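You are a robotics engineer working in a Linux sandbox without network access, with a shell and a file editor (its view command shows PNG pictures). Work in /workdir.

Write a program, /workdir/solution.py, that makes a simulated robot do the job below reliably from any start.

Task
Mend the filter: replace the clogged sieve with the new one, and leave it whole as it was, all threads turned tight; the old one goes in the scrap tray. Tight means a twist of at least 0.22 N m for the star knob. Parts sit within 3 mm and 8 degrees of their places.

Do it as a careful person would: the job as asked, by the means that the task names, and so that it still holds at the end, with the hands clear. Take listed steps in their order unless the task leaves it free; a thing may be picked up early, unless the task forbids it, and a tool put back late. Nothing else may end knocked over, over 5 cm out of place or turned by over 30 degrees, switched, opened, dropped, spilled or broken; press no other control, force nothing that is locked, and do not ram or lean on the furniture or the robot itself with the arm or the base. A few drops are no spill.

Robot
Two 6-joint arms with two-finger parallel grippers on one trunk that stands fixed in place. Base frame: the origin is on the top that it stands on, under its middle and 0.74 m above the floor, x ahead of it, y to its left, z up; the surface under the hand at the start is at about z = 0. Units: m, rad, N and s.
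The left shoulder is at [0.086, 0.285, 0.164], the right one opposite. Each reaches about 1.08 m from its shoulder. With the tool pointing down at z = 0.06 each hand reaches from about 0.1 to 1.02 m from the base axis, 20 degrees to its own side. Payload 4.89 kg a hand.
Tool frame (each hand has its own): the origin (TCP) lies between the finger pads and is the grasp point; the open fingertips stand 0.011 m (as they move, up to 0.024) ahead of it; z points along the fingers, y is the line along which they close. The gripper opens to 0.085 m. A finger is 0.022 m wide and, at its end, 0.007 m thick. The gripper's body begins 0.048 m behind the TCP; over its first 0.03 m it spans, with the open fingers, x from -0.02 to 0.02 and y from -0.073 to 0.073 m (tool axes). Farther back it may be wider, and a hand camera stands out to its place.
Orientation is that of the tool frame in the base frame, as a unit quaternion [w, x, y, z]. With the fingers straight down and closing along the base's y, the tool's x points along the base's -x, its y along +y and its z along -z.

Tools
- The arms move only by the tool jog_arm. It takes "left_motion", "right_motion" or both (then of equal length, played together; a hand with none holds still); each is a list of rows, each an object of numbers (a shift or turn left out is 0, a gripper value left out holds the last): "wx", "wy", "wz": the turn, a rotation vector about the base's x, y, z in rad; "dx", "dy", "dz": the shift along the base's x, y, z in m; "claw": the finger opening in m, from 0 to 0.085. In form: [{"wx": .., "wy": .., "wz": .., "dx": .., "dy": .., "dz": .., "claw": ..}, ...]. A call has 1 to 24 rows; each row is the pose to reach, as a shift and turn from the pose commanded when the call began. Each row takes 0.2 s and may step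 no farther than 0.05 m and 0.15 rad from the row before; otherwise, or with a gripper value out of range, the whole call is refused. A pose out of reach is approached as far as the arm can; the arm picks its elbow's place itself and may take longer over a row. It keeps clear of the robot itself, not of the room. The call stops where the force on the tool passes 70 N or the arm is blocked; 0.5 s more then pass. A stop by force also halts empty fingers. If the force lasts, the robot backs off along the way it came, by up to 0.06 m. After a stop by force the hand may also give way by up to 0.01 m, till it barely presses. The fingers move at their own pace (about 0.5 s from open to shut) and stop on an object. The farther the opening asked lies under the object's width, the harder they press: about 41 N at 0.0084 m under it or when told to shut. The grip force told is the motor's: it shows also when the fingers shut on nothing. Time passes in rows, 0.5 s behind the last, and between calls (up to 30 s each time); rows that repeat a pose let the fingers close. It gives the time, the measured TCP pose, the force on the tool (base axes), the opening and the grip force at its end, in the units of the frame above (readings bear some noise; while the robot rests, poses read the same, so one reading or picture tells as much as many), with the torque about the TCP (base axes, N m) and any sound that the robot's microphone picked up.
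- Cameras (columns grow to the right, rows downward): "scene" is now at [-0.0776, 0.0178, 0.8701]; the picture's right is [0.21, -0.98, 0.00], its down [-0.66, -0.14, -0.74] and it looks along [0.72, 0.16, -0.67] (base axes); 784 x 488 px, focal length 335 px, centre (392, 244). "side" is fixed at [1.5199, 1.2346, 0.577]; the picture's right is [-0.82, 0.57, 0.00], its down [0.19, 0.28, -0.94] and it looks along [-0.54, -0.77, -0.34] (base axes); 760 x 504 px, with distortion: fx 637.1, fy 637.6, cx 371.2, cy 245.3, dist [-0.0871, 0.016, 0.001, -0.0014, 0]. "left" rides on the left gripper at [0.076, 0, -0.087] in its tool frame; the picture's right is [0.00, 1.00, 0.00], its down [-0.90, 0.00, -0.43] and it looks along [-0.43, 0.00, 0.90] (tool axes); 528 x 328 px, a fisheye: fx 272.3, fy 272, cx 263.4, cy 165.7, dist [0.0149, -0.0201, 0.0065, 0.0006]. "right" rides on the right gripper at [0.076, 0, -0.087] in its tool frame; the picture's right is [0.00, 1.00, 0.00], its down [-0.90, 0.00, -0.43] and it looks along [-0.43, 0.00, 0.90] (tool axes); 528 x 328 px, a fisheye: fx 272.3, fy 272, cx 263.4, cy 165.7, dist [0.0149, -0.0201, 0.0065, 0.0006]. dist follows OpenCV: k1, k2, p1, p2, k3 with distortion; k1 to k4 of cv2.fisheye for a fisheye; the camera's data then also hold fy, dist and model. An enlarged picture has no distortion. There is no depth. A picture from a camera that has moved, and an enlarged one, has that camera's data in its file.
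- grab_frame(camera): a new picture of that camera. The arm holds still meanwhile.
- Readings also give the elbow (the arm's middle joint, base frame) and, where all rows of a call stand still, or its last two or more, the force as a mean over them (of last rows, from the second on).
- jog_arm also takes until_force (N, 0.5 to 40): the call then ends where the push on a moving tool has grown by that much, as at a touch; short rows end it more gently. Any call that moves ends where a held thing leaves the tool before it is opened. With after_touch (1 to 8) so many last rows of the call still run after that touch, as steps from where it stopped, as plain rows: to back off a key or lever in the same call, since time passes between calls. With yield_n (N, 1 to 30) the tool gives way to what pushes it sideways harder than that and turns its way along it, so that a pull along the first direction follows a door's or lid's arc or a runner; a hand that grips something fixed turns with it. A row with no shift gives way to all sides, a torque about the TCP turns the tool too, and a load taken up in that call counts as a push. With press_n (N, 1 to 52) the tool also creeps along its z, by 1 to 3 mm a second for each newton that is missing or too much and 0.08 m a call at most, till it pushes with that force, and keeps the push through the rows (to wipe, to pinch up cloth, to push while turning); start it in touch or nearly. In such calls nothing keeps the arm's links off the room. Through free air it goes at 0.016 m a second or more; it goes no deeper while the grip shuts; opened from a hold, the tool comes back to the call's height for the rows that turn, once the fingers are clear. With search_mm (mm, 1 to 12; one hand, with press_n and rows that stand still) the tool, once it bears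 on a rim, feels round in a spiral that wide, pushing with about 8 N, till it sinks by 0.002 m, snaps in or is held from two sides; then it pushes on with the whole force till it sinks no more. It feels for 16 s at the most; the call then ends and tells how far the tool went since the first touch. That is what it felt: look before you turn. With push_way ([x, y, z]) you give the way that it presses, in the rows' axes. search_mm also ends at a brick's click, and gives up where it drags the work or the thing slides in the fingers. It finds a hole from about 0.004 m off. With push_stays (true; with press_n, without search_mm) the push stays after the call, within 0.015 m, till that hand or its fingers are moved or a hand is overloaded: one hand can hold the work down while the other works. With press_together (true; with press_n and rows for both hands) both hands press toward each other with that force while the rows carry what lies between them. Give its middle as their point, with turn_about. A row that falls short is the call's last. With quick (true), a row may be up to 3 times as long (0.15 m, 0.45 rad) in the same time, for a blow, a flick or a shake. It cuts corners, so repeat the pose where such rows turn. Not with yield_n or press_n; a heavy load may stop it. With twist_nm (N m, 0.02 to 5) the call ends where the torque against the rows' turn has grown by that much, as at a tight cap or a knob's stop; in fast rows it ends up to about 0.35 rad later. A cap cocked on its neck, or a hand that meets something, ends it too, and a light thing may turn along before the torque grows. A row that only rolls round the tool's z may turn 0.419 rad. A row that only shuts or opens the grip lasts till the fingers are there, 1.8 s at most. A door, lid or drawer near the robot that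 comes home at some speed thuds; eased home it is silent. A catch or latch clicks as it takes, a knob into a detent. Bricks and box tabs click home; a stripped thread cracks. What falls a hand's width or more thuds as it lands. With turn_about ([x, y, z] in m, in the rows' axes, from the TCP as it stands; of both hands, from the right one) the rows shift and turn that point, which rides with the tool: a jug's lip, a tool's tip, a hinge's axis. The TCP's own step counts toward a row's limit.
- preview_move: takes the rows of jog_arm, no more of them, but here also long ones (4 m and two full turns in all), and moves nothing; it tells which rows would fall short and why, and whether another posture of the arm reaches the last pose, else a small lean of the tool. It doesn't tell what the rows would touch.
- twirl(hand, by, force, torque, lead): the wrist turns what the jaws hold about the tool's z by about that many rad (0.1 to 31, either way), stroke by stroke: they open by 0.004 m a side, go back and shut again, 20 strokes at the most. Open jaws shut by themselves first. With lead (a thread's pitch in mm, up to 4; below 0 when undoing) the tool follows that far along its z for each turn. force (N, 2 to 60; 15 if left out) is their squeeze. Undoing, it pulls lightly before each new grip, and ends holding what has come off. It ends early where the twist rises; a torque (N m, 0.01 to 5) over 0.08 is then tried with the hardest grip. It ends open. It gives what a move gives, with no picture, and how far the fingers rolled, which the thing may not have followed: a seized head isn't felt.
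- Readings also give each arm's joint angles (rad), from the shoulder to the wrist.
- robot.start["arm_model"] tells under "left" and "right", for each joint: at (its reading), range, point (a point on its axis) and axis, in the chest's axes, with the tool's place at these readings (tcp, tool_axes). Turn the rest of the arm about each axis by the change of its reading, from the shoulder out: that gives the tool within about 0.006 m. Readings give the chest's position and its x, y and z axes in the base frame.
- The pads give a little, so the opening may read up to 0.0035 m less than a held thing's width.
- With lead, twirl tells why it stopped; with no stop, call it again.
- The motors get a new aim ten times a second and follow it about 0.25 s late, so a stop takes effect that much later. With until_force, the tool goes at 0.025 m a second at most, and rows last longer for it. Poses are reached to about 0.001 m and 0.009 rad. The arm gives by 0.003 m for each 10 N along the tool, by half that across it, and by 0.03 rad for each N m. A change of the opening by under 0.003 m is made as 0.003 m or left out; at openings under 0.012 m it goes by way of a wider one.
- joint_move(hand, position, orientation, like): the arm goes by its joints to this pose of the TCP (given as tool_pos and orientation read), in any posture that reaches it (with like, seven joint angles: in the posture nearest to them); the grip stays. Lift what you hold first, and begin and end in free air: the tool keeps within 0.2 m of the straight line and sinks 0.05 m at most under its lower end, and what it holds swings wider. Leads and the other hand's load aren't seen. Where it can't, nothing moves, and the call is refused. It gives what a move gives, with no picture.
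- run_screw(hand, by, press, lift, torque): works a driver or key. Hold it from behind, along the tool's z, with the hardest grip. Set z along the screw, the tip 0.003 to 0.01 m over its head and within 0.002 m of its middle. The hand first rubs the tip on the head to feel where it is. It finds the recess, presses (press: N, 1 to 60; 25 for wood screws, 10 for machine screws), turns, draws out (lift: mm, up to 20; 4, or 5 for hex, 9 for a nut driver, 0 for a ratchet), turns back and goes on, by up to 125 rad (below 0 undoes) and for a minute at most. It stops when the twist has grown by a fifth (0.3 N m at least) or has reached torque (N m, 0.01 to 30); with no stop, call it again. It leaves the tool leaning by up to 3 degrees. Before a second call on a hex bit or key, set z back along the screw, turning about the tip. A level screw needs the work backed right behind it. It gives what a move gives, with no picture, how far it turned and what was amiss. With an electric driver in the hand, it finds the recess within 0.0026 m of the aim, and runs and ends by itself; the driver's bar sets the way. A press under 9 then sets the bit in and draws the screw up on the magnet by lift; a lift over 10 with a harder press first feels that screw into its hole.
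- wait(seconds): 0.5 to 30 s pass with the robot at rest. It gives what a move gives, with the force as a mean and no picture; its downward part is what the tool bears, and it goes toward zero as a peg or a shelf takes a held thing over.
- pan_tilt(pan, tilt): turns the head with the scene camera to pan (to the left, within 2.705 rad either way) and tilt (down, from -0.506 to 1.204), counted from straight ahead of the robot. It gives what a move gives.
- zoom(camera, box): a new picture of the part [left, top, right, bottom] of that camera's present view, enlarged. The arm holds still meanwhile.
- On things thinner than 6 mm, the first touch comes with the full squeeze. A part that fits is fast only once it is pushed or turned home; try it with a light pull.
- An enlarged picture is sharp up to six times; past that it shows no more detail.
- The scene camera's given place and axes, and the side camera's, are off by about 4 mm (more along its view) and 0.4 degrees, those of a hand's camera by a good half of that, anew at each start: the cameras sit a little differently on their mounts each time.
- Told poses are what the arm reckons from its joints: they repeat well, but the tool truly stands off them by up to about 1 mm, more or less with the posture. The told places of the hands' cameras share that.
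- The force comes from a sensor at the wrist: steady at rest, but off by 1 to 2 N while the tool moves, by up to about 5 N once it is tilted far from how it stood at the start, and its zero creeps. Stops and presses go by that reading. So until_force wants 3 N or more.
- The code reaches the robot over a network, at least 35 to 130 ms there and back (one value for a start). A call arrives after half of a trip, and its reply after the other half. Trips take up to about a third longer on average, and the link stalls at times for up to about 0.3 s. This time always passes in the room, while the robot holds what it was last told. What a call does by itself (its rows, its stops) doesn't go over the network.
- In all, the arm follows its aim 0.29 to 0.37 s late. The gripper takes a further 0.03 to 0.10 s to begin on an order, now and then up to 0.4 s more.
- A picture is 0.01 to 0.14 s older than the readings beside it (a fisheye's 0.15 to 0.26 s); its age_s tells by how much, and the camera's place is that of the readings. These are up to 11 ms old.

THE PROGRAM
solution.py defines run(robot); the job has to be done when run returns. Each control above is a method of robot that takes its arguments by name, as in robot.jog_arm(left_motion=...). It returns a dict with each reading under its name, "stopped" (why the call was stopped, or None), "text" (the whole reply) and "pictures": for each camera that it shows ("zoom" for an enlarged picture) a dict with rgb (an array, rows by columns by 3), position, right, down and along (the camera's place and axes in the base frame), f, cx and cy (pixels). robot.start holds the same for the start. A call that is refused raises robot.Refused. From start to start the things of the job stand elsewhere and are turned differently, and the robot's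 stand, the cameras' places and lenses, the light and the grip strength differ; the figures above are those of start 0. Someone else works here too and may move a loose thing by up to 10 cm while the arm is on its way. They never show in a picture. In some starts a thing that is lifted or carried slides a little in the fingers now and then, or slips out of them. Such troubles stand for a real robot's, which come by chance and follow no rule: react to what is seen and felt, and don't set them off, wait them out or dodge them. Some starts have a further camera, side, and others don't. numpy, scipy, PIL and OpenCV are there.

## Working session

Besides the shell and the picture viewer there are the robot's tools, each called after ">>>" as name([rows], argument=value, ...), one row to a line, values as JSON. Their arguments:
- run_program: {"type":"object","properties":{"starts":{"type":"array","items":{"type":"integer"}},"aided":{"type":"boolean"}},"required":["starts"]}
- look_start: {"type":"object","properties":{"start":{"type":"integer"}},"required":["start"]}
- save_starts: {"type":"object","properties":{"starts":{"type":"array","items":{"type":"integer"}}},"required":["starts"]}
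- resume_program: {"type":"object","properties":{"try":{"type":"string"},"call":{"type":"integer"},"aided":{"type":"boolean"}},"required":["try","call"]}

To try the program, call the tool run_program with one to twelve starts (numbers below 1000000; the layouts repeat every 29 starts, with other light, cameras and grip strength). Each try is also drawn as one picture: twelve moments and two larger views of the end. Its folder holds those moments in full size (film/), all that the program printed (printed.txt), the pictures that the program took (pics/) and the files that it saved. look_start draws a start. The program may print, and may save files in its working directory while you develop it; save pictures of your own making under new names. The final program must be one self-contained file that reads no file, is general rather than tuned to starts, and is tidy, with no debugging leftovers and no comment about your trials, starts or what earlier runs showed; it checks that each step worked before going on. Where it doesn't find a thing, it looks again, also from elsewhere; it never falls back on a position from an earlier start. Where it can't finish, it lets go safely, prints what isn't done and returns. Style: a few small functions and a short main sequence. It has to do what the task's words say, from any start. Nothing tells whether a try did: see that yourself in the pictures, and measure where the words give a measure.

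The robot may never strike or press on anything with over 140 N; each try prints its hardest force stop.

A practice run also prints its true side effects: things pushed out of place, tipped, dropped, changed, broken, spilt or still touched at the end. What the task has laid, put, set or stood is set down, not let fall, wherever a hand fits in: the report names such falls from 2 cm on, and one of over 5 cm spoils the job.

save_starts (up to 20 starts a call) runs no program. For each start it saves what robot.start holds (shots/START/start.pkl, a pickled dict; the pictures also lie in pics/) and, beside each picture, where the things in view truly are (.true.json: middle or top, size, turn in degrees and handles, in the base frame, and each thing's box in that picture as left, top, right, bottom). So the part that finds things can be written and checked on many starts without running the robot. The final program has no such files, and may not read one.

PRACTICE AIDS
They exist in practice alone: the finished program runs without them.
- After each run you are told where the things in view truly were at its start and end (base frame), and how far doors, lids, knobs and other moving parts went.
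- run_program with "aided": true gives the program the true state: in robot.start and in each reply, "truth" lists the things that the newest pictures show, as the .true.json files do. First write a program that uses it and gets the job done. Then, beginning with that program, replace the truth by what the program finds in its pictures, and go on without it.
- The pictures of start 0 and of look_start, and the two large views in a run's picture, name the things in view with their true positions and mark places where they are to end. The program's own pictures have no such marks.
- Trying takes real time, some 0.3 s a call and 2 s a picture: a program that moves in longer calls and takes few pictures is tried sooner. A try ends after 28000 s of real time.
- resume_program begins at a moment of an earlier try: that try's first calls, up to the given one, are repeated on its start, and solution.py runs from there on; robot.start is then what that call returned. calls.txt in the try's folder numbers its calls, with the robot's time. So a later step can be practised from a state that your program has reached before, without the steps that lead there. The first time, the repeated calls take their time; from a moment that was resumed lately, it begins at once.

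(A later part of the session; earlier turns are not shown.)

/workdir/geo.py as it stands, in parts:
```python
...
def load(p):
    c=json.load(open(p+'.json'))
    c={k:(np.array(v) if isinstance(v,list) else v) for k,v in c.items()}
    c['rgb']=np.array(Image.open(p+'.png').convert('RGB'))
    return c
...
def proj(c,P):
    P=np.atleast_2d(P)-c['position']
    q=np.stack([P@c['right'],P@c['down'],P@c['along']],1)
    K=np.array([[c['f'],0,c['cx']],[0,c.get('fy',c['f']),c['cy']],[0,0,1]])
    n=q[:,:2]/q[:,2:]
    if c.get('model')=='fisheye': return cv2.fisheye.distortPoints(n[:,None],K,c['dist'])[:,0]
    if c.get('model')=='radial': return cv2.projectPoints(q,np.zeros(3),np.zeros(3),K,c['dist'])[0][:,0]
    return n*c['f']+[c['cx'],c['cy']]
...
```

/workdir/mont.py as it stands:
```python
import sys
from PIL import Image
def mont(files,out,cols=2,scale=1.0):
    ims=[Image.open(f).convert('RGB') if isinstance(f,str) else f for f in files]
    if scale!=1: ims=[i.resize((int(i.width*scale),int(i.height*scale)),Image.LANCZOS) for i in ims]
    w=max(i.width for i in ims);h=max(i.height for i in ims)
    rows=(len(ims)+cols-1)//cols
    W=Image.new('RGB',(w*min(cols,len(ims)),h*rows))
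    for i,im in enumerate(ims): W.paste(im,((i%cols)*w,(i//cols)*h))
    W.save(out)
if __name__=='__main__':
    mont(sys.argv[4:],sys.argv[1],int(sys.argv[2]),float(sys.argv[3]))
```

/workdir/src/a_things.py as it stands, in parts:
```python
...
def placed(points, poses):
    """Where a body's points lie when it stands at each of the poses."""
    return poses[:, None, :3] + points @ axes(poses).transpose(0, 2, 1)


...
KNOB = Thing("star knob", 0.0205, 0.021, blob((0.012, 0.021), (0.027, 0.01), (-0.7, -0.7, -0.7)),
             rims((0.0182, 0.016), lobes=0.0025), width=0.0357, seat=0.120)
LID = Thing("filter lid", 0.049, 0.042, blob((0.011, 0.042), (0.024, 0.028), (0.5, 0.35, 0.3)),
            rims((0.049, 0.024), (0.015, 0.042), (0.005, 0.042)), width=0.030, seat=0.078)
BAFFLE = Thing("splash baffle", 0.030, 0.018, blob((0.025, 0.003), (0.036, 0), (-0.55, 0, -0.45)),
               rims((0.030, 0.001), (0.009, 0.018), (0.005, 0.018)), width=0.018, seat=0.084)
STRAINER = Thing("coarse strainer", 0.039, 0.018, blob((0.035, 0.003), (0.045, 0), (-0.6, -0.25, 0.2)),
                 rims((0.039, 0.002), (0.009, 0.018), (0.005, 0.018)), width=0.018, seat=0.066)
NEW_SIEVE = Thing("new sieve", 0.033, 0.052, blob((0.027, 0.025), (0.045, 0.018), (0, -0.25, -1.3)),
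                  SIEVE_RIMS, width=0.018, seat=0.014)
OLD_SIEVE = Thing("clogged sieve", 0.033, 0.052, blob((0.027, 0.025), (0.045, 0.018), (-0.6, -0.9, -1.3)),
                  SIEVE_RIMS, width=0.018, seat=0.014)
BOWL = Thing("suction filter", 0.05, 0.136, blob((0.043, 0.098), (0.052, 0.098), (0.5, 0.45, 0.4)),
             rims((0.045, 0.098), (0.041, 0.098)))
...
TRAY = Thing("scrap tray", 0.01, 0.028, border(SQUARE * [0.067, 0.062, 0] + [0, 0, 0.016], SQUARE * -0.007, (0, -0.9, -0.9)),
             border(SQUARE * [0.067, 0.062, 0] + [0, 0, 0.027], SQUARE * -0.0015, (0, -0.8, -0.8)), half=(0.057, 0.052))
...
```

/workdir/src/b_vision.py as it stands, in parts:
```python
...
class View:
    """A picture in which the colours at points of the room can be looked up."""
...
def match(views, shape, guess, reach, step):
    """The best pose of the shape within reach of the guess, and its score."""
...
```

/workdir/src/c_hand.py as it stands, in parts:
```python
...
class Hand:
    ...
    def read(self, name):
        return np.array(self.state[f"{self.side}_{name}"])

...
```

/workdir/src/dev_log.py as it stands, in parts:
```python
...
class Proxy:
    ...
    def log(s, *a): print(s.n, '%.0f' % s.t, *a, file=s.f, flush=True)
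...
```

>>> run_program(starts=[0,1,2,7,10,15,20,27,33,46,55,57], aided=true)

```text
start 0: the program ran to its end; ended at 795 s after 305 calls; force stops 0; side effects: none; picture: runs/011_start0/film.png
truly, at the start (base frame, m): new sieve middle [0.781, 0.002, 0.026], turned 71.0 degrees; coarse strainer middle [0.86, 0.21, 0.075], turned 90.0 degrees; splash baffle middle [0.86, 0.21, 0.093], turned 90.0 degrees; filter lid middle [0.86, 0.21, 0.099], turned 90.0 degrees; star knob middle [0.86, 0.21, 0.131], turned 90.0 degrees; scrap tray top [0.926, 0.465, 0.004], turned 94.0 degrees; leaflet middle [0.557, 0.242, 0.133], turned 94.0 degrees; mask box middle [0.48, -0.29, 0.04], turned 94.0 degrees; suction filter middle [0.86, 0.21, 0.067], turned 90.0 degrees
truly, at the end (base frame, m): new sieve middle [0.857, 0.21, 0.04], turned 71.0 degrees; coarse strainer middle [0.857, 0.21, 0.075], turned 90.0 degrees; splash baffle middle [0.857, 0.21, 0.093], turned 90.0 degrees; filter lid middle [0.857, 0.21, 0.099], turned 88.0 degrees; star knob middle [0.857, 0.21, 0.131], turned 107.0 degrees; clogged sieve middle [0.926, 0.465, 0.03], turned 90.0 degrees; scrap tray top [0.926, 0.465, 0.004], turned 94.0 degrees; leaflet middle [0.557, 0.242, 0.133], turned 94.0 degrees; mask box middle [0.48, -0.29, 0.04], turned 94.0 degrees; pumice tub middle [0.286, -0.56, 0.05], turned -70.0 degrees
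done 305 795.0

start 1: the program ran to its end; ended at 539 s after 239 calls; force stops 0; side effects: none; picture: runs/011_start1/film.png
truly, at the start (base frame, m): new sieve middle [1.003, 0.014, 0.026], turned 44.0 degrees; splash baffle middle [0.86, 0.21, 0.093], turned 90.0 degrees; filter lid middle [0.86, 0.21, 0.099], turned 90.0 degrees; star knob middle [0.86, 0.21, 0.131], turned 90.0 degrees; scrap tray top [0.946, 0.415, 0.004], turned 71.0 degrees; leaflet middle [0.564, 0.295, 0.133], turned 74.0 degrees; mask box middle [0.48, -0.29, 0.04], turned 94.0 degrees
truly, at the end (base frame, m): new sieve middle [0.858, 0.21, 0.04], turned 23.0 degrees; coarse strainer middle [0.858, 0.21, 0.075], turned 90.0 degrees; splash baffle middle [0.727, 0.233, 0.009], turned 30.0 degrees; filter lid middle [0.774, 0.365, 0.021], turned 90.0 degrees; star knob middle [0.737, 0.09, 0.011], turned 180.0 degrees; clogged sieve middle [0.94, 0.417, 0.03], turned 70.0 degrees; scrap tray top [0.946, 0.415, 0.004], turned 71.0 degrees; suction filter middle [0.858, 0.21, 0.067], turned 90.0 degrees; leaflet middle [0.564, 0.295, 0.133], turned 74.0 degrees; scrap tray middle [0.946, 0.415, 0.014], turned 71.0 degrees; mask box middle [0.48, -0.29, 0.04], turned 94.0 degrees; pumice tub middle [0.286, -0.56, 0.05], turned -70.0 degrees
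FAIL 235 Setback('the fingers missed the splash baffle')

start 2: the program ran to its end; ended at 56 s after 42 calls; force stops 0; side effects: none; picture: runs/011_start2/film.png
truly, at the start (base frame, m): new sieve middle [0.906, 0.037, 0.026], turned -34.0 degrees; coarse strainer middle [0.86, 0.21, 0.075], turned 90.0 degrees; splash baffle middle [0.86, 0.21, 0.093], turned 90.0 degrees; filter lid middle [0.86, 0.21, 0.099], turned 90.0 degrees; star knob middle [0.86, 0.21, 0.131], turned 90.0 degrees; scrap tray top [0.962, 0.396, 0.004], turned 115.0 degrees; leaflet middle [0.513, 0.154, 0.133], turned 92.0 degrees; mask box middle [0.48, -0.29, 0.04], turned 94.0 degrees
truly, at the end (base frame, m): new sieve middle [0.859, 0.082, 0.026], turned -34.0 degrees; coarse strainer middle [0.86, 0.21, 0.075], turned 90.0 degrees; splash baffle middle [0.86, 0.21, 0.093], turned 90.0 degrees; filter lid middle [0.86, 0.21, 0.099], turned 90.0 degrees; star knob middle [0.86, 0.21, 0.131], turned 90.0 degrees; clogged sieve middle [0.86, 0.21, 0.04], turned 90.0 degrees; scrap tray top [0.962, 0.396, 0.004], turned 115.0 degrees; suction filter middle [0.86, 0.21, 0.067], turned 90.0 degrees; scrap tray middle [0.962, 0.396, 0.014], turned 115.0 degrees; leaflet middle [0.513, 0.154, 0.133], turned 92.0 degrees
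FAIL 38 Setback('the fingers missed the new sieve')

start 7: the program ran to its end; ended at 537 s after 222 calls; force stops 0; side effects: wj strainer is still touched; picture: runs/011_start7/film.png
truly, at the start (base frame, m): new sieve middle [0.917, 0.044, 0.026], turned -87.0 degrees; coarse strainer middle [0.86, 0.21, 0.075], turned 90.0 degrees; splash baffle middle [0.86, 0.21, 0.093], turned 90.0 degrees; filter lid middle [0.86, 0.21, 0.099], turned 90.0 degrees; star knob middle [0.86, 0.21, 0.131], turned 90.0 degrees; scrap tray top [0.821, 0.486, 0.004], turned 91.0 degrees; leaflet middle [0.615, 0.106, 0.133], turned 109.0 degrees; mask box middle [0.48, -0.29, 0.04], turned 94.0 degrees
truly, at the end (base frame, m): new sieve middle [0.858, 0.211, 0.04], turned -50.0 degrees; coarse strainer middle [0.858, 0.211, 0.102], turned 70.0 degrees; splash baffle middle [0.943, 0.414, 0.009], turned 90.0 degrees; filter lid middle [0.738, 0.331, 0.021], turned 90.0 degrees; star knob middle [0.871, 0.366, 0.011], turned -180.0 degrees; clogged sieve middle [0.821, 0.486, 0.03], turned 90.0 degrees; scrap tray top [0.821, 0.486, 0.004], turned 91.0 degrees; suction filter middle [0.858, 0.211, 0.067], turned 90.0 degrees; leaflet middle [0.615, 0.106, 0.133], turned 109.0 degrees; scrap tray middle [0.821, 0.486, 0.014], turned 91.0 degrees; mask box middle [0.48, -0.29, 0.04], turned 94.0 degrees; pumice tub middle [0.286, -0.56, 0.05], turned -70.0 degrees
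FAIL 218 Setback('the coarse strainer did not go down the stud')

start 10: the program ran to its end; ended at 830 s after 341 calls; force stops 0; side effects: none; picture: runs/011_start10/film.png
truly, at the start (base frame, m): new sieve middle [0.928, 0.035, 0.026], turned 178.0 degrees; coarse strainer middle [0.86, 0.21, 0.075], turned 90.0 degrees; splash baffle middle [0.86, 0.21, 0.093], turned 90.0 degrees; filter lid middle [0.86, 0.21, 0.099], turned 90.0 degrees; star knob middle [0.86, 0.21, 0.131], turned 90.0 degrees; scrap tray top [0.956, 0.417, 0.004], turned 122.0 degrees; leaflet middle [0.631, 0.308, 0.133], turned 79.0 degrees; mask box middle [0.48, -0.29, 0.04], turned 94.0 degrees; suction filter middle [0.86, 0.21, 0.067], turned 90.0 degrees; scrap tray middle [0.956, 0.417, 0.014], turned 122.0 degrees
truly, at the end (base frame, m): new sieve middle [0.856, 0.211, 0.04], turned 177.0 degrees; coarse strainer middle [0.856, 0.212, 0.075], turned 89.0 degrees; splash baffle middle [0.855, 0.21, 0.093], turned 89.0 degrees; filter lid middle [0.855, 0.21, 0.099], turned 90.0 degrees; star knob middle [0.856, 0.211, 0.131], turned -130.0 degrees; clogged sieve middle [0.936, 0.423, 0.03], turned 70.0 degrees; scrap tray top [0.956, 0.417, 0.004], turned 122.0 degrees; leaflet middle [0.631, 0.308, 0.133], turned 79.0 degrees; mask box middle [0.48, -0.29, 0.04], turned 94.0 degrees; pumice tub middle [0.286, -0.56, 0.05], turned -70.0 degrees
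done 341 830.4

start 15: the program ran to its end; ended at 786 s after 304 calls; force stops 0; side effects: none; picture: runs/011_start15/film.png
truly, at the start (base frame, m): new sieve middle [0.843, 0.03, 0.026], turned -95.0 degrees; coarse strainer middle [0.86, 0.26, 0.075], turned 90.0 degrees; splash baffle middle [0.86, 0.26, 0.093], turned 90.0 degrees; filter lid middle [0.86, 0.26, 0.099], turned 90.0 degrees; star knob middle [0.86, 0.26, 0.131], turned 90.0 degrees; scrap tray top [0.971, 0.493, 0.004], turned 85.0 degrees; leaflet middle [0.596, 0.169, 0.133], turned 72.0 degrees; mask box middle [0.48, -0.24, 0.04], turned 94.0 degrees
truly, at the end (base frame, m): new sieve middle [0.857, 0.261, 0.04], turned -94.0 degrees; coarse strainer middle [0.857, 0.261, 0.075], turned 90.0 degrees; splash baffle middle [0.857, 0.261, 0.093], turned 89.0 degrees; filter lid middle [0.857, 0.26, 0.099], turned 91.0 degrees; star knob middle [0.857, 0.261, 0.131], turned 111.0 degrees; clogged sieve middle [0.967, 0.493, 0.03], turned 171.0 degrees; scrap tray top [0.971, 0.493, 0.004], turned 85.0 degrees; leaflet middle [0.596, 0.169, 0.133], turned 72.0 degrees; pumice tub middle [0.286, -0.51, 0.05], turned -70.0 degrees
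done 304 785.8

start 20: the program ran to its end; ended at 560 s after 239 calls; force stops 0; side effects: wj strainer is still touched; picture: runs/011_start20/film.png
truly, at the start (base frame, m): new sieve middle [0.919, 0.007, 0.026], turned -54.0 degrees; coarse strainer middle [0.86, 0.21, 0.075], turned 90.0 degrees; splash baffle middle [0.86, 0.21, 0.093], turned 90.0 degrees; filter lid middle [0.86, 0.21, 0.099], turned 90.0 degrees; star knob middle [0.86, 0.21, 0.131], turned 90.0 degrees; scrap tray top [0.938, 0.45, 0.004], turned 100.0 degrees; leaflet middle [0.654, 0.242, 0.133], turned 97.0 degrees; mask box middle [0.48, -0.29, 0.04], turned 94.0 degrees
truly, at the end (base frame, m): new sieve middle [0.859, 0.211, 0.04], turned -14.0 degrees; coarse strainer middle [0.859, 0.21, 0.12], turned 73.0 degrees; splash baffle middle [0.907, 0.57, 0.009], turned 91.0 degrees; filter lid middle [0.799, 0.511, 0.021], turned 90.0 degrees; star knob middle [0.811, 0.379, 0.011], turned -180.0 degrees; clogged sieve middle [0.938, 0.45, 0.03], turned 90.0 degrees; scrap tray top [0.938, 0.45, 0.004], turned 100.0 degrees; suction filter middle [0.859, 0.21, 0.067], turned 90.0 degrees; leaflet middle [0.654, 0.242, 0.133], turned 97.0 degrees; scrap tray middle [0.938, 0.45, 0.014], turned 100.0 degrees; mask box middle [0.48, -0.29, 0.04], turned 94.0 degrees; pumice tub middle [0.286, -0.56, 0.05], turned -70.0 degrees
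FAIL 235 Setback('the coarse strainer did not go down the stud')

start 27: the program ran to its end; ended at 588 s after 270 calls; force stops 0; side effects: wj filter knob is still touched; picture: runs/011_start27/film.png
truly, at the start (base frame, m): new sieve middle [0.817, -0.013, 0.026], turned 122.0 degrees; coarse strainer middle [0.86, 0.21, 0.075], turned 90.0 degrees; splash baffle middle [0.86, 0.21, 0.093], turned 90.0 degrees; filter lid middle [0.86, 0.21, 0.099], turned 90.0 degrees; star knob middle [0.86, 0.21, 0.131], turned 90.0 degrees; scrap tray top [0.905, 0.428, 0.004], turned 89.0 degrees; mask box middle [0.48, -0.29, 0.04], turned 94.0 degrees; leaflet middle [0.607, 0.078, 0.133], turned 83.0 degrees
truly, at the end (base frame, m): new sieve middle [0.858, 0.21, 0.04], turned 123.0 degrees; coarse strainer middle [0.858, 0.21, 0.075], turned 130.0 degrees; splash baffle middle [0.858, 0.21, 0.093], turned 110.0 degrees; filter lid middle [0.858, 0.21, 0.099], turned 90.0 degrees; star knob middle [0.858, 0.21, 0.139], turned 120.0 degrees; clogged sieve middle [0.905, 0.429, 0.03], turned 90.0 degrees; scrap tray top [0.905, 0.428, 0.004], turned 89.0 degrees; suction filter middle [0.858, 0.21, 0.067], turned 90.0 degrees; scrap tray middle [0.905, 0.428, 0.014], turned 89.0 degrees; leaflet middle [0.607, 0.078, 0.133], turned 83.0 degrees; mask box middle [0.48, -0.29, 0.04], turned 94.0 degrees; pumice tub middle [0.286, -0.56, 0.05], turned -70.0 degrees
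FAIL 266 Setback('the star knob did not go down the stud')

start 33: the program ran to its end; ended at 54 s after 39 calls; force stops 0; side effects: none; picture: runs/011_start33/film.png
truly, at the start (base frame, m): new sieve middle [0.959, -0.044, 0.026], turned -97.0 degrees; coarse strainer middle [0.86, 0.21, 0.075], turned 90.0 degrees; splash baffle middle [0.86, 0.21, 0.093], turned 90.0 degrees; filter lid middle [0.86, 0.21, 0.099], turned 90.0 degrees; star knob middle [0.86, 0.21, 0.131], turned 90.0 degrees; scrap tray top [0.926, 0.402, 0.004], turned 76.0 degrees; leaflet middle [0.617, 0.2, 0.133], turned 85.0 degrees; mask box middle [0.48, -0.29, 0.04], turned 94.0 degrees
truly, at the end (base frame, m): new sieve middle [1.028, -0.052, 0.026], turned -97.0 degrees; coarse strainer middle [0.86, 0.21, 0.075], turned 90.0 degrees; splash baffle middle [0.86, 0.21, 0.093], turned 90.0 degrees; filter lid middle [0.86, 0.21, 0.099], turned 90.0 degrees; star knob middle [0.86, 0.21, 0.131], turned 90.0 degrees; clogged sieve middle [0.86, 0.21, 0.04], turned 90.0 degrees; scrap tray top [0.926, 0.402, 0.004], turned 76.0 degrees; suction filter middle [0.86, 0.21, 0.067], turned 90.0 degrees; mouthguard case middle [0.88, -0.425, 0.013], turned 165.0 degrees; leaflet middle [0.617, 0.2, 0.133], turned 85.0 degrees; scrap tray middle [0.926, 0.402, 0.014], turned 76.0 degrees
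FAIL 35 Setback('the fingers missed the new sieve')

start 46: the program ran to its end; ended at 641 s after 295 calls; force stops 0; side effects: wj filter knob is still touched; picture: runs/011_start46/film.png
truly, at the start (base frame, m): new sieve middle [1.013, -0.049, 0.026], turned 6.0 degrees; coarse strainer middle [0.86, 0.21, 0.075], turned 90.0 degrees; splash baffle middle [0.86, 0.21, 0.093], turned 90.0 degrees; filter lid middle [0.86, 0.21, 0.099], turned 90.0 degrees; star knob middle [0.86, 0.21, 0.131], turned 90.0 degrees; scrap tray top [0.853, 0.458, 0.004], turned 122.0 degrees; leaflet middle [0.591, 0.3, 0.133], turned 83.0 degrees; mask box middle [0.48, -0.29, 0.04], turned 94.0 degrees
truly, at the end (base frame, m): new sieve middle [0.859, 0.21, 0.04], turned 9.0 degrees; coarse strainer middle [0.858, 0.21, 0.075], turned 34.0 degrees; splash baffle middle [0.858, 0.21, 0.093], turned 70.0 degrees; filter lid middle [0.858, 0.21, 0.099], turned 95.0 degrees; star knob middle [0.858, 0.21, 0.143], turned -180.0 degrees; clogged sieve middle [0.853, 0.458, 0.03], turned 90.0 degrees; scrap tray top [0.853, 0.458, 0.004], turned 122.0 degrees; suction filter middle [0.858, 0.21, 0.067], turned 90.0 degrees; leaflet middle [0.591, 0.3, 0.133], turned 83.0 degrees; scrap tray middle [0.853, 0.458, 0.014], turned 122.0 degrees; mask box middle [0.48, -0.29, 0.04], turned 94.0 degrees; pumice tub middle [0.286, -0.56, 0.05], turned -70.0 degrees
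FAIL 291 Setback('the star knob did not go down the stud')

start 55: the program ran to its end; ended at 625 s after 288 calls; force stops 0; side effects: none; picture: runs/011_start55/film.png
truly, at the start (base frame, m): new sieve middle [0.983, 0.053, 0.026], turned -80.0 degrees; coarse strainer middle [0.86, 0.21, 0.075], turned 90.0 degrees; splash baffle middle [0.86, 0.21, 0.093], turned 90.0 degrees; filter lid middle [0.86, 0.21, 0.099], turned 90.0 degrees; star knob middle [0.86, 0.21, 0.131], turned 90.0 degrees; scrap tray top [0.923, 0.434, 0.004], turned 83.0 degrees; leaflet middle [0.61, 0.203, 0.133], turned 110.0 degrees; mask box middle [0.48, -0.29, 0.04], turned 94.0 degrees
truly, at the end (base frame, m): new sieve middle [0.859, 0.211, 0.04], turned -41.0 degrees; coarse strainer middle [0.859, 0.21, 0.075], turned 92.0 degrees; splash baffle middle [0.859, 0.211, 0.093], turned 51.0 degrees; filter lid middle [0.859, 0.211, 0.099], turned 90.0 degrees; star knob middle [0.739, 0.275, 0.011], turned -176.0 degrees; clogged sieve middle [0.923, 0.434, 0.03], turned 90.0 degrees; scrap tray top [0.923, 0.434, 0.004], turned 83.0 degrees; suction filter middle [0.859, 0.211, 0.067], turned 90.0 degrees; leaflet middle [0.61, 0.203, 0.133], turned 110.0 degrees; scrap tray middle [0.923, 0.434, 0.014], turned 83.0 degrees; mask box middle [0.48, -0.29, 0.04], turned 94.0 degrees; pumice tub middle [0.286, -0.56, 0.05], turned -70.0 degrees
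FAIL 284 Setback('the fingers missed the star knob')

start 57: the program ran to its end; ended at 456 s after 173 calls; force stops 0; side effects: none; picture: runs/011_start57/film.png
truly, at the start (base frame, m): new sieve middle [0.854, 0.025, 0.026], turned 118.0 degrees; coarse strainer middle [0.86, 0.21, 0.075], turned 90.0 degrees; splash baffle middle [0.86, 0.21, 0.093], turned 90.0 degrees; filter lid middle [0.86, 0.21, 0.099], turned 90.0 degrees; star knob middle [0.86, 0.21, 0.131], turned 90.0 degrees; scrap tray top [0.959, 0.402, 0.004], turned 49.0 degrees; leaflet middle [0.55, 0.196, 0.133], turned 104.0 degrees; mask box middle [0.48, -0.29, 0.04], turned 94.0 degrees
truly, at the end (base frame, m): new sieve middle [0.863, -0.032, 0.026], turned 117.0 degrees; coarse strainer middle [0.846, 0.463, 0.009], turned 91.0 degrees; splash baffle middle [0.775, 0.067, 0.009], turned 90.0 degrees; filter lid middle [0.775, 0.366, 0.021], turned 90.0 degrees; star knob middle [0.715, 0.27, 0.011], turned -180.0 degrees; clogged sieve middle [0.938, 0.4, 0.03], turned 70.0 degrees; scrap tray top [0.959, 0.402, 0.004], turned 49.0 degrees; suction filter middle [0.858, 0.21, 0.067], turned 90.0 degrees; leaflet middle [0.55, 0.196, 0.133], turned 104.0 degrees; scrap tray middle [0.959, 0.402, 0.014], turned 49.0 degrees; mask box middle [0.48, -0.29, 0.04], turned 94.0 degrees; pumice tub middle [0.286, -0.56, 0.05], turned -70.0 degrees
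FAIL 169 Setback('the fingers missed the new sieve')
```

```bash
cd /workdir; for s in 2 1 55; do echo "== $s"; grep -v Traceback runs/011_start$s/log.txt | grep -B12 -m1 'File' | head -12| cut -c1-170; done; for s in 7 20 27 46; do echo "== $s"; grep -v Traceback runs/011_start$s/log.txt | grep -B14 -m1 'File' | head -14| cut -c1-190; done; grep -h "held\|twi" runs/011_start{0,10,15}/log.txt | cut -c1-230
```

```text
== 2
28 40 >> find new sieve
29 44 jog r 18 [0.9065 0.0374 0.2043] [ 0.342 -0.397 -0.007] [-1.7, 0.0, -1.1] -0.07 0.0  
30 45 jog r 1 [0.9068 0.0371 0.2043] [ 0.341 -0.399 -0.006] [-2.5, 0.4, -0.9] -0.1 0.0  
31 45 true new sieve [0.906, 0.037, 0.026] -34.0 0 off [0. 0.]
31 45 >> grasp new sieve
32 46 jog r 1 [0.9068 0.0371 0.2041] [ 0.348 -0.4   -0.005] [-2.2, -0.5, -0.8] -0.07 0.038  
33 48 jog r 3 [0.9017 0.0354 0.1064] [ 0.345 -0.3    0.003] [-1.9, -0.9, -0.5] -0.04 0.038  
34 48 jog r 1 [0.9023 0.0355 0.1052] [ 0.345 -0.298  0.001] [-1.7, 0.1, -1.0] -0.06 0.038  
35 50 jog r 1 [0.9022 0.0356 0.1063] [ 0.354 -0.3    0.001] [-1.5, 0.1, -1.1] -0.06 0.038  
36 50 jog r 1 [0.9014 0.0353 0.1055] [ 0.349 -0.298 -0.008] [-0.8, -0.7, -0.3] 0.0 0.038  
37 53 jog r 8 [0.9021 0.0357 0.0657] [ 0.347 -0.3    0.004] [-0.9, -0.4, -0.6] -0.02 0.038  
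38 54 jog r 1 [0.9021 0.0357 0.0657] [ 0.347 -0.3    0.004] [-0.7, -0.2, -0.7] -0.02 0.0  
== 1
228 528 >> fit splash baffle
228 528 >> within_reach splash baffle
228 528 >> pick splash baffle
228 528 >> find splash baffle
229 530 jog l 6 [0.6717 0.1098 0.1587] [-2.094  0.003  0.002] [0.0, -0.9, 0.2] -0.01 0.038  
230 531 jog l 1 [0.6714 0.1103 0.1584] [-2.096  0.003 -0.001] [0.1, -0.7, 0.0] 0.01 0.038  
231 531 true splash baffle [0.702, 0.162, 0.009] 30.0 0 off [-0. -0.]
231 531 >> grasp splash baffle
232 532 jog l 1 [0.6714 0.1102 0.1583] [-2.096  0.003 -0.001] [0.2, -0.7, -0.1] 0.01 0.038  
233 533 jog l 3 [0.7022 0.1623 0.0699] [-2.096  0.     0.   ] [0.1, -1.1, 0.7] 0.01 0.038  
234 536 jog l 8 [0.7024 0.1617 0.03  ] [-2.096  0.003 -0.001] [0.4, -0.7, 0.6] 0.0 0.038  
235 537 jog l 1 [0.7024 0.1616 0.03  ] [-2.096  0.003 -0.001] [0.3, -0.6, 0.5] 0.0 0.0  
== 55
274 612 jog l 2 [0.7484 0.2517 0.1636] [-1.66   0.003  0.008] [0.1, -0.4, 0.8] 0.01 0.0502  
275 613 jog l 1 [0.729  0.2719 0.161 ] [-1.742  0.001 -0.002] [0.3, 0.1, 1.2] 0.02 0.0502  
276 614 jog l 1 [0.7289 0.2719 0.1609] [-1.742  0.003 -0.003] [0.3, -0.2, 1.4] 0.01 0.0502  
277 614 true star knob [0.739, 0.33, 0.011] -180.0 0 off [-0.    -0.001]
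277 614 >> grasp star knob
278 615 jog l 1 [0.7289 0.2719 0.1609] [-1.742  0.003 -0.003] [0.4, 0.0, 1.1] 0.01 0.0561  
279 616 jog l 4 [0.7387 0.33   0.0736] [-2.093 -0.004 -0.005] [-0.1, -0.6, 0.5] 0.01 0.0561  
280 618 jog l 1 [0.7386 0.3305 0.0735] [-2.102  0.006  0.001] [-0.6, -0.2, 0.8] 0.02 0.0561  
281 618 jog l 1 [0.74   0.3298 0.0721] [-2.093 -0.007  0.   ] [-0.8, -0.4, 0.7] 0.02 0.0561  
282 619 jog l 1 [0.739  0.3293 0.0733] [-2.093  0.006  0.001] [-0.3, -0.1, 0.6] 0.01 0.0561  
283 622 jog l 9 [0.7392 0.3304 0.033 ] [-2.093 -0.001 -0.005] [-0.2, -0.3, 1.1] 0.03 0.0561  
284 623 jog l 1 [0.7391 0.3305 0.0327] [-2.09  -0.006 -0.001] [0.0, 0.1, 0.8] 0.01 0.0  
== 7
206 519 >> find_filter
207 521 jog l 5 [0.7461 0.3035 0.1664] [-1.779  0.003 -0.003] [0.0, -0.3, -1.0] -0.03 0.018  
208 523 jog l 3 [0.7678 0.2271 0.2186] [-1.7   -0.003  0.003] [-0.3, 0.4, -0.4] 0.02 0.018  
209 524 jog l 3 [0.8482 0.1511 0.2394] [-1.745 -0.002 -0.001] [-0.3, 0.1, -0.2] 0.01 0.018  
210 525 jog l 1 [0.8481 0.152  0.2397] [-1.744 -0.003  0.   ] [-0.7, 0.1, 0.1] 0.01 0.018  
211 525 true suction filter [0.858, 0.211, 0.067] 90.0 0 off [0. 0.]
211 525 held coarse strainer [-0.0001 -0.0001  0.0003] 0
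212 526 jog l 3 [0.8576 0.211  0.1819] [-1.744 -0.003  0.   ] [-0.3, -0.1, 0.1] 0.01 0.018  
213 527 jog l 1 [0.8583 0.2112 0.167 ] [-1.742  0.004 -0.007] [-0.7, 0.2, 0.0] 0.0 0.018  
214 528 jog l 1 [0.8586 0.2102 0.1682] [-1.744  0.004  0.008] [-0.2, 0.2, -0.6] 0.0 0.018  
215 529 jog l 1 [0.8571 0.2105 0.1672] [-1.744 -0.003  0.   ] [-0.8, -0.5, 0.1] 0.02 0.018  
216 530 jog l 1 [0.8579 0.2109 0.168 ] [-1.744 -0.003  0.   ] [-0.1, 0.2, -0.6] 0.03 0.018  
217 532 jog l 7 [0.8588 0.2112 0.1588] [-1.744  0.004 -0.005] [-0.8, 0.5, 0.7] 0.01 0.018  
218 535 jog l 12 [0.858  0.2109 0.1227] [-1.745 -0.003  0.   ] [0.5, 0.1, -1.0] 0.0 0.018 stopped in row 10 (left hand): the force on the tool changed by as much as was asked; the commanded 
== 20
223 540 >> find_filter
224 544 jog l 5 [0.7979 0.4176 0.1569] [-1.909 -0.003 -0.002] [0.5, -0.4, 0.1] 0.0 0.0179  
225 545 jog l 4 [0.8072 0.2916 0.2185] [-1.86   0.002 -0.003] [0.0, 0.2, 0.3] 0.0 0.0179  
226 547 jog l 4 [0.849  0.1511 0.24  ] [-1.739  0.002  0.007] [0.5, -0.1, 0.0] 0.0 0.0179  
227 549 jog l 1 [0.849  0.1508 0.2401] [-1.739  0.002  0.007] [0.4, -0.5, 0.3] 0.0 0.0179  
228 549 true suction filter [0.859, 0.21, 0.067] 90.0 0 off [0. 0.]
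228 549 held coarse strainer [-0.0001 -0.0002 -0.0001] 0
229 550 jog l 3 [0.8594 0.2103 0.1818] [-1.739 -0.003  0.   ] [0.3, -0.4, 0.0] 0.01 0.0179  
230 551 jog l 1 [0.8587 0.2088 0.1674] [-1.739 -0.003  0.   ] [0.4, -0.5, -0.1] 0.02 0.0179  
231 552 jog l 1 [0.8586 0.2099 0.1685] [-1.739 -0.003  0.   ] [0.5, -0.5, 0.2] 0.0 0.0179  
232 553 jog l 1 [0.8595 0.2099 0.1683] [-1.739  0.007 -0.005] [0.1, -0.2, 0.2] 0.01 0.0179  
233 554 jog l 1 [0.8585 0.2111 0.1684] [-1.739 -0.003  0.   ] [0.2, -0.4, 0.1] 0.0 0.0179  
234 556 jog l 7 [0.8595 0.2092 0.1592] [-1.739 -0.003  0.   ] [0.1, 0.2, -0.1] 0.0 0.0179  
235 558 jog l 12 [0.8592 0.2093 0.1411] [-1.739 -0.003  0.   ] [0.3, -0.2, -0.2] 0.0 0.0179 stopped in row 6 (left hand): the force on the tool changed by as much as was asked; the commanded
== 27
256 572 jog l 9 [0.7617 0.3419 0.0328] [0.002 0.002 0.002] [-0.3, 0.2, -0.4] -0.02 0.0561  
257 574 jog l 1 [0.7617 0.3418 0.0328] [ 0.002  0.002 -0.002] [-0.3, 0.1, 0.0] -0.02 0.0361  
258 575 jog l 3 [0.7623 0.3427 0.0825] [ 0.002  0.002 -0.002] [0.1, -0.7, -0.9] -0.04 0.0361  
258 575 >> thread_on star knob
258 575 >> find_filter
259 577 jog l 4 [0.7904 0.3257 0.1447] [ 0.411 -0.006  0.001] [-0.1, -0.4, 0.2] -0.03 0.0361  
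260 578 jog l 2 [0.8142 0.2952 0.1899] [0.537 0.005 0.004] [-0.8, 0.5, -0.2] -0.01 0.0361  
261 580 jog l 5 [0.8877 0.2618 0.2401] [ 1.045 -0.002 -0.001] [-0.5, 0.2, -0.6] -0.01 0.0361  
262 581 jog l 1 [0.8885 0.262  0.2402] [ 1.045 -0.002 -0.001] [-0.8, 0.0, -0.6] -0.02 0.0361  
263 581 true filter lid [0.858, 0.211, 0.099] 90.0 0 off [0.    0.001]
263 581 held star knob [0.0011 0.0001 0.0003] 0
264 582 jog l 3 [0.8574 0.21   0.185 ] [ 1.045 -0.002 -0.001] [-0.2, 0.0, -0.4] -0.02 0.0361  
265 583 jog l 1 [0.8576 0.2099 0.1704] [ 1.045 -0.002 -0.001] [0.2, 0.5, 0.3] -0.01 0.0361  
266 586 jog l 6 [0.8576 0.2098 0.1612] [ 1.045 -0.002 -0.001] [0.2, -0.5, 0.4] -0.02 0.0361 stopped in row 6 (left hand): the force on the tool changed by as much as was asked; the commanded
== 46
280 626 >> thread_on star knob
280 626 >> find_filter
281 628 jog l 5 [0.8283 0.1585 0.2404] [-2.093 -0.001  0.002] [0.4, -0.5, -1.2] 0.0 0.0355  
282 629 jog l 1 [0.8279 0.158  0.2402] [-2.093 -0.001  0.002] [0.3, -0.4, -1.0] 0.0 0.0355  
283 629 true filter lid [0.858, 0.21, 0.099] 95.0 0 off [0. 0.]
283 629 held star knob [-0.001  -0.0005 -0.0007] 0
284 630 jog l 3 [0.8575 0.21   0.1857] [-2.093  0.003 -0.005] [0.0, -0.4, -0.5] 0.01 0.0355  
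285 631 jog l 1 [0.8577 0.2087 0.171 ] [-2.093 -0.004 -0.   ] [0.5, -0.5, -1.2] 0.02 0.0355  
286 632 jog l 1 [0.8576 0.2085 0.1724] [-2.094 -0.002 -0.001] [0.7, -0.6, -0.9] 0.02 0.0355  
287 633 jog l 1 [0.8575 0.2098 0.1719] [-2.094  0.003  0.006] [0.4, -0.4, -1.0] 0.01 0.0355  
288 634 jog l 1 [0.8576 0.2097 0.1719] [-2.094  0.006 -0.006] [0.5, -0.5, -0.9] 0.0 0.0355  
289 636 jog l 7 [0.8579 0.2094 0.1626] [-2.094 -0.003  0.001] [0.7, 0.6, -1.2] 0.02 0.0355  
290 637 jog l 1 [0.8568 0.2084 0.1671] [-2.094 -0.003  0.001] [1.0, -0.3, -0.3] 0.0 0.0355  
291 639 jog l 6 [0.8577 0.2092 0.1657] [-2.094 -0.003  0.001] [-0.2, -0.6, -1.3] 0.0 0.0355 stopped in row 4 (left hand): the force on the tool changed by as much as was asked; the commanded
35 117 twi l 0 [0.8597 0.2097 0.1569] [ 0.526 -0.003  0.005] [0.2, 0.0, -0.3] -0.02 0.054  {'fingers rolled': -12.566, 'strokes': 6}
44 197 twi l 0 [0.8595 0.2102 0.1584] [ 0.522 -0.012 -0.003] [0.1, -0.9, -0.7] -0.04 0.054  {'fingers rolled': -12.566, 'strokes': 6}
56 277 twi l 0 [0.8586 0.2099 0.1663] [ 0.518 -0.003 -0.005] [0.0, -0.5, -0.8] -0.04 0.036 it has come off its thread and is still held {'fingers rolled': -12.566, 'strokes': 6}
165 446 held new sieve [0.0001 0.0003 0.0005] 0
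188 481 held coarse strainer [ 0.0001 -0.0001  0.0009] 0
212 519 held splash baffle [-0.0002 -0.0003  0.0008] 0
232 549 held filter lid [ 0.0001  0.0005 -0.0003] 1
260 586 held star knob [-0.0004  0.0008 -0.0038] 0
267 637 twi l 0 [0.8582 0.2097 0.1628] [-2.087 -0.006  0.01 ] [0.3, -0.8, -0.4] -0.04 0.054  {'fingers rolled': 12.566, 'strokes': 5}
279 700 twi l 0 [0.8585 0.2094 0.156 ] [-2.078  0.005 -0.009] [-0.2, -0.6, 0.1] -0.02 0.054  {'fingers rolled': 12.566, 'strokes': 5}
289 760 twi l 0 [0.8576 0.2102 0.1536] [-2.085 -0.018  0.003] [-0.2, -0.6, 0.1] -0.04 0.054  {'fingers rolled': 12.566, 'strokes': 5}
300 789 twi l 0 [0.8566 0.2099 0.1536] [ 0.838 -0.003 -0.003] [-0.1, -0.6, 0.3] -0.02 0.0544 the twist at the wrist rose to the torque asked for {'fingers rolled': 0.14, 'strokes': 2}
56 147 twi l 0 [0.859  0.2098 0.1564] [ 0.53   0.012 -0.007] [0.1, -0.4, -0.3] -0.02 0.054  {'fingers rolled': -12.566, 'strokes': 6}
65 225 twi l 0 [0.8583 0.2096 0.159 ] [ 0.524 -0.006 -0.002] [0.6, -0.2, -0.7] 0.0 0.054  {'fingers rolled': -12.566, 'strokes': 6}
77 305 twi l 0 [0.8582 0.2101 0.1607] [ 0.516 -0.005 -0.005] [0.2, -0.4, -0.5] -0.01 0.054  {'fingers rolled': -12.566, 'strokes': 6}
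89 327 twi l 0 [0.8584 0.2097 0.1664] [ 2.622  0.001 -0.002] [0.3, -0.3, -0.5] -0.01 0.0359 it has come off its thread and is still held {'fingers rolled': -2.094, 'strokes': 2}
202 496 held new sieve [ 0.0001 -0.0002  0.0005] 1
223 526 held coarse strainer [ 0.001  -0.0005  0.0004] 0
247 560 held splash baffle [-0.0004 -0.     -0.    ] 0
267 586 held filter lid [-0.0004  0.0003 -0.0005] 0
289 619 held star knob [ 0.0002  0.0004 -0.0014] 0
298 672 twi l 0 [0.8578 0.2102 0.1602] [-2.09  -0.003  0.001] [0.0, 0.1, -0.5] -0.01 0.054  {'fingers rolled': 12.566, 'strokes': 5}
311 734 twi l 0 [0.8572 0.2106 0.1565] [-2.099 -0.005  0.013] [0.5, -0.4, -0.5] 0.0 0.054  {'fingers rolled': 12.566, 'strokes': 5}
324 796 twi l 0 [0.8567 0.2107 0.1546] [-2.085 -0.005  0.013] [0.6, 0.3, -0.4] -0.01 0.054  {'fingers rolled': 12.566, 'strokes': 5}
336 824 twi l 0 [0.8562 0.2113 0.154 ] [0.884 0.002 0.001] [0.3, -0.2, -0.4] -0.02 0.054 the twist at the wrist rose to the torque asked for {'fingers rolled': 0.017, 'strokes': 2}
38 119 twi l 0 [0.8592 0.2598 0.157 ] [0.528 0.01  0.001] [0.3, 0.3, -0.4] -0.02 0.0544  {'fingers rolled': -12.566, 'strokes': 6}
47 198 twi l 0 [0.8591 0.2604 0.1591] [ 0.516 -0.005 -0.012] [0.1, 0.5, -0.3] -0.02 0.0544  {'fingers rolled': -12.566, 'strokes': 6}
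59 277 twi l 0 [0.858  0.2597 0.1671] [ 0.524 -0.009  0.016] [0.0, 0.8, -0.1] -0.02 0.036 it has come off its thread and is still held {'fingers rolled': -12.566, 'strokes': 6}
169 452 held new sieve [-0.0003 -0.0002 -0.0003] 1
189 482 held coarse strainer [ 0.0001  0.0003 -0.0001] 0
210 512 held splash baffle [0.0007 0.0001 0.0002] 1
233 544 held filter lid [ 0.0006 -0.0008  0.0007] 0
256 576 held star knob [ 0.0001  0.0001 -0.0002] 0
265 630 twi l 0 [0.858  0.2603 0.1594] [-2.096 -0.01  -0.003] [0.3, 0.3, -0.6] -0.02 0.054  {'fingers rolled': 12.566, 'strokes': 5}
276 689 twi l 0 [0.8575 0.2601 0.1551] [-2.099 -0.007  0.005] [0.1, 0.0, -0.4] -0.02 0.054  {'fingers rolled': 12.566, 'strokes': 5}
287 749 twi l 0 [0.8572 0.2593 0.1551] [-2.087 -0.01  -0.003] [0.5, 0.6, -0.9] -0.02 0.0544  {'fingers rolled': 12.566, 'strokes': 5}
299 780 twi l 0 [0.8576 0.2609 0.1536] [ 0.909 -0.004  0.007] [0.0, 0.1, -0.7] -0.01 0.0544 the twist at the wrist rose to the torque asked for {'fingers rolled': 0.0, 'strokes': 2}
```

```bash
cd /workdir && sed -n '/>> screw_on/,/twi /p' runs/011_start0/log.txt | cut -c1-150 | grep -v '>>' | tail -22; python3 - <<'E'
import pickle,glob,numpy as np
H={'star knob':.021,'filter lid':.042,'splash baffle':.018,'coarse strainer':.018,'new sieve':.052,'clogged sieve':.052}
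np.set_printoptions(precision=1,suppress=True)
import re
for d in sorted(glob.glob('runs/011_*')):
    L=open(d+'/log.txt').read().split('\n');out=[];on=False
    for i,l in enumerate(L):
        if '>> set_down' in l: on=True
        elif on and 'stopped in row' in l: out.append(re.search(r'\[(.*?)\]',l).group(1).split()[2]);on=False
        elif on and '>>' in l: out.append('none');on=False
    R=pickle.load(open(d+'/recs.pkl','rb'))
    h=[(r['load'][:3],((np.array(r['truth'][r['load']]['centre'])+[0,0,H[r['load']]/2+.012]-r['pose'][:3])@r['frame']*1000),r['truth'][r['load']].get('tilt')) for r in R if r['kind']=='view' and r['load']=='clogged sieve' and r['load'] in r['seen']]
    print(d[-7:],out,h[:1])
E
grep -h "stopped\|leaves\|left the" runs/011_*/log.txt | sed 's/.*[0-9] \(stopped\)/\1/; s/row [0-9]*//' | sort | uniq -c | cut -c1-300
```

```text
247 569 true star knob [0.752, 0.114, 0.011] 120.0 0 off [ 0.001 -0.   ]
248 570 jog l 1 [0.7808 0.1666 0.1607] [ 1.049  0.007 -0.   ] [-0.3, -0.2, 0.2] -0.03 0.056  
249 572 jog l 3 [0.7519 0.1141 0.0736] [ 1.049 -0.005  0.001] [0.4, -0.6, -0.5] -0.02 0.056  
250 573 jog l 1 [0.7517 0.1137 0.0725] [ 1.049 -0.004  0.002] [0.3, -0.7, -0.2] -0.04 0.056  
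251 574 jog l 1 [0.7528 0.1141 0.0736] [ 1.038  0.004 -0.002] [0.2, -0.8, -0.1] -0.03 0.056  
252 575 jog l 1 [0.7517 0.1139 0.0724] [ 1.049  0.004 -0.002] [0.2, -1.1, 0.0] -0.03 0.056  
253 577 jog l 8 [0.7519 0.1138 0.0333] [ 1.049 -0.005  0.004] [-0.4, -0.8, 0.1] -0.03 0.056  
254 579 jog l 1 [0.7519 0.1138 0.0336] [ 1.049 -0.005  0.004] [0.0, -0.7, 0.4] -0.04 0.036  
255 580 jog l 3 [0.7515 0.1141 0.0827] [ 1.049  0.004 -0.002] [0.7, -1.0, -0.4] -0.03 0.036  
256 582 jog l 3 [0.7564 0.1396 0.1608] [0.893 0.002 0.001] [-0.1, -1.5, -0.7] -0.03 0.036  
257 584 jog l 3 [0.8263 0.1824 0.2167] [0.605 0.004 0.001] [0.4, -1.1, -0.5] -0.04 0.036  
258 585 jog l 5 [0.8888 0.2621 0.2404] [ 1.047  0.001 -0.002] [0.5, -0.5, -0.3] -0.04 0.036  
259 586 jog l 1 [0.8888 0.262  0.2403] [ 1.045  0.001 -0.002] [0.2, -0.6, -0.7] -0.04 0.036  
260 586 true filter lid [0.859, 0.21, 0.099] 88.0 0 off [0. 0.]
260 586 held star knob [-0.0004  0.0008 -0.0038] 0
261 588 jog l 2 [0.8593 0.2102 0.1894] [ 1.045 -0.005  0.004] [-0.3, -0.5, -0.2] -0.03 0.036  
262 589 jog l 1 [0.8593 0.2103 0.174 ] [ 1.045  0.004 -0.002] [-0.1, -1.0, -0.1] -0.02 0.036  
263 590 jog l 1 [0.8591 0.2102 0.1751] [ 1.045  0.001 -0.002] [0.5, -0.9, -0.2] -0.02 0.036  
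264 592 jog l 7 [0.8592 0.2099 0.1657] [ 1.045 -0.003  0.005] [0.1, -0.9, 0.0] -0.02 0.036  
265 593 jog l 1 [0.86   0.2112 0.1704] [ 1.044  0.004 -0.002] [0.0, -0.5, -0.6] -0.03 0.036  
266 595 jog l 7 [0.8588 0.2102 0.1641] [1.043 0.002 0.001] [-0.4, -0.6, -0.1] -0.05 0.036 stopped in row 7 (left hand): the force on the tool changed 
267 637 twi l 0 [0.8582 0.2097 0.1628] [-2.087 -0.006  0.01 ] [0.3, -0.8, -0.4] -0.04 0.054  {'fingers rolled': 12.566, 'strokes': 5}
_start0 ['0.0365', '0.0544', '0.0304', '0.0294', '0.077'] [('clo', array([-0.1, -0.7, -8.3]), 0)]
_start1 ['0.0655', '0.0338', '0.0539', '0.0306', '0.0305', '0.0768'] [('clo', array([ 0.1, -0.1, -9. ]), 0)]
start10 ['0.0666', '0.0341', '0.0544', '0.0301', '0.0298', '0.0763'] [('clo', array([-0.5, -0.4, -7.8]), 0)]
start15 ['0.0349', '0.0549', '0.0299', '0.0304', '0.0782'] [('clo', array([-1. ,  0.4, -7.7]), 0)]
_start2 [] []
start20 ['0.0668', '0.0337', '0.0542', '0.0301', '0.0304', '0.0763'] [('clo', array([ 0.3, -0.6, -8.4]), 0)]
start27 ['0.0338', '0.0549', '0.0306', '0.0299', '0.0767'] [('clo', array([-1.1, -0. , -8.1]), 0)]
start33 [] []
start46 ['0.0664', '0.0332', '0.0607', '0.0309', '0.0312', '0.0762'] [('clo', array([-0.5, -0.5, -7.9]), 0)]
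start55 ['0.0658', '0.0332', '0.0541', '0.0301', '0.0302', '0.0765'] [('clo', array([-0.1, -0.4, -7.8]), 0)]
start57 ['0.0339', '0.0535', '0.0306', '0.0301', '0.0762'] [('clo', array([-0. , -0.9, -8.5]), 0)]
_start7 ['0.0667', '0.0336', '0.0537', '0.0304', '0.0304', '0.0762'] [('clo', array([ 0. , -0. , -8.5]), 0)]
      1 stopped in  (left hand): the force on the tool changed by as much as was asked; the commanded pose now lies on the row's line, as far along as the tool got {'stopped in row 10 (left hand)': "the force on the tool changed by as much as was asked; the commanded pose now lies on the row's line,
      1 stopped in  (left hand): the force on the tool changed by as much as was asked; the commanded pose now lies on the row's line, as far along as the tool got {'stopped in row 3 (left hand)': "the force on the tool changed by as much as was asked; the commanded pose now lies on the row's line, 
      1 stopped in  (left hand): the force on the tool changed by as much as was asked; the commanded pose now lies on the row's line, as far along as the tool got {'stopped in row 4 (left hand)': "the force on the tool changed by as much as was asked; the commanded pose now lies on the row's line, 
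      1 stopped in  (left hand): the force on the tool changed by as much as was asked; the commanded pose now lies on the row's line, as far along as the tool got {'stopped in row 5 (left hand)': "the force on the tool changed by as much as was asked; the commanded pose now lies on the row's line, 
     27 stopped in  (left hand): the force on the tool changed by as much as was asked; the commanded pose now lies on the row's line, as far along as the tool got {'stopped in row 6 (left hand)': "the force on the tool changed by as much as was asked; the commanded pose now lies on the row's line, 
     44 stopped in  (left hand): the force on the tool changed by as much as was asked; the commanded pose now lies on the row's line, as far along as the tool got {'stopped in row 7 (left hand)': "the force on the tool changed by as much as was asked; the commanded pose now lies on the row's line, 
     10 stopped in  (left hand): the force on the tool changed by as much as was asked; the commanded pose now lies on the row's line, as far along as the tool got {'stopped in row 8 (left hand)': "the force on the tool changed by as much as was asked; the commanded pose now lies on the row's line, 
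      3 stopped in  (right hand): the force on the tool changed by as much as was asked; the commanded pose now lies on the row's line, as far along as the tool got {'stopped in row 7 (right hand)': "the force on the tool changed by as much as was asked; the commanded pose now lies on the row's line
      3 stopped in  (right hand): the force on the tool changed by as much as was asked; the commanded pose now lies on the row's line, as far along as the tool got {'stopped in row 8 (right hand)': "the force on the tool changed by as much as was asked; the commanded pose now lies on the row's line
```

```bash
cd /workdir && cat > data.py <<'E'
import glob,pickle,sys,time
exec(''.join(open(f'/workdir/src/{n}.py').read() for n in('a_things','b_vision','c_hand','d_bench')))
import geo
from PIL import Image
from mont import mont
np.set_printoptions(precision=2,suppress=True,linewidth=200)
THINGS={t.name:t for t in(KNOB,LID,BAFFLE,STRAINER,NEW_SIEVE,OLD_SIEVE,BOWL,TRAY)}
def records(d):
    R=pickle.load(open(d+'/recs.pkl','rb'));V={r['n']:r for r in R if r['kind']=='view'}
    out=[]
    for r in R:
        if r['kind']!='view':
            v=V[r['n']];t=v['truth'][r['thing']];th=THINGS[r['thing']]
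            c=t.get('centre') if th is not TRAY else [*t.get('top',t.get('centre'))[:2],th.height/2]
            z=0 if th is BOWL else c[2]-th.height/2
            out.append(dict(v,**r,dir=d,T=np.array([c[0],c[1],z,np.radians(t['yaw'])*(th in(KNOB,TRAY)),0]),th=th))
    return out
def getview(r,mount=np.zeros(3)):
    f=glob.glob(f"{r['dir']}/pics/{r['n']:03d}_*.json")[0]
    return View(geo.load(f[:-5]),r['frame']@mount)
def draw(v,items,scale=1):
    im=v.picture['rgb'].copy();c=dict(v.picture,position=v.origin)
    for sh,p,col in items:
        for u,w in geo.proj(c,placed((sh.inner+sh.outer)/2,p[None])[0]): cv2.circle(im,(int(round(u)),int(round(w))),0,col,-1)
    return Image.fromarray(im)
def solve(obs):
    A=[];b=[]
    for v,fr,p,z in obs:
        sl=(p[:2]-v.origin[:2])/(v.origin[2]-z)
        A.append(np.c_[np.eye(2),-np.c_[np.eye(2),sl]@fr]);b.append(p[:2])
    A=np.vstack(A);b=np.concatenate(b);x=np.linalg.lstsq(A,b,rcond=None)[0]
    return x,(A@x-b)
E
cat > t4.py <<'E'
from data import *
M={};ims=[]
for d in sorted(glob.glob('runs/011_*')):
    R=records(d);ms=[r for r in R if r['kind']=='measure']
    k=[r for r in ms if r['th'] is KNOB][:4]
    b=[r for r in ms if r['th'] is BOWL and r['pose'][2]>.255][:4]
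    print(d[-7:],end=' ')
    for rs,z in((k,.137),(b,.098)):
        if len(rs)<4: continue
        obs=[];sc=[]
        for r in rs:
            v=getview(r);p,s=match([v],r['th'].fine,r['T'],[.007,.007,0,0,0],[.0007]*5);obs.append((v,r['frame'],p,z));sc.append(s)
            if d[-2:] in('t0','27') and r in rs[:2]: ims.append(draw(v,[(r['th'].fine,p,(255,0,0))]))
        x,res=solve(obs);M[d]=x[2:]
        print('axis err',(x[:2]-r['T'][:2])*1000,'mount',x[2:]*1000,'res %.2f'%(res.std()*1000),'sc %.2f'%np.mean(sc),end=' | ')
    print()
pickle.dump(M,open('mounts.pkl','wb'));mont(ims,'view/a.png',4)
E
sed -i 's/and r in rs\[:2\]/and len(obs)<3/' t4.py; python3 t4.py
```

```text
_start0 Traceback (most recent call last):
  File "/workdir/t4.py", line 12, in <module>
    v=getview(r);p,s=match([v],r['th'].fine,r['T'],[.007,.007,0,0,0],[.0007]*5);obs.append((v,r['frame'],p,z));sc.append(s)
  File "/workdir/data.py", line 19, in getview
    f=glob.glob(f"{r['dir']}/pics/{r['n']:03d}_*.json")[0]
      ~~~~~~~~~~~~~~~~~~~~~~~~~~~~~~~~~~~~~~~~~~~~~~~~~^^^
IndexError: list index out of range
```

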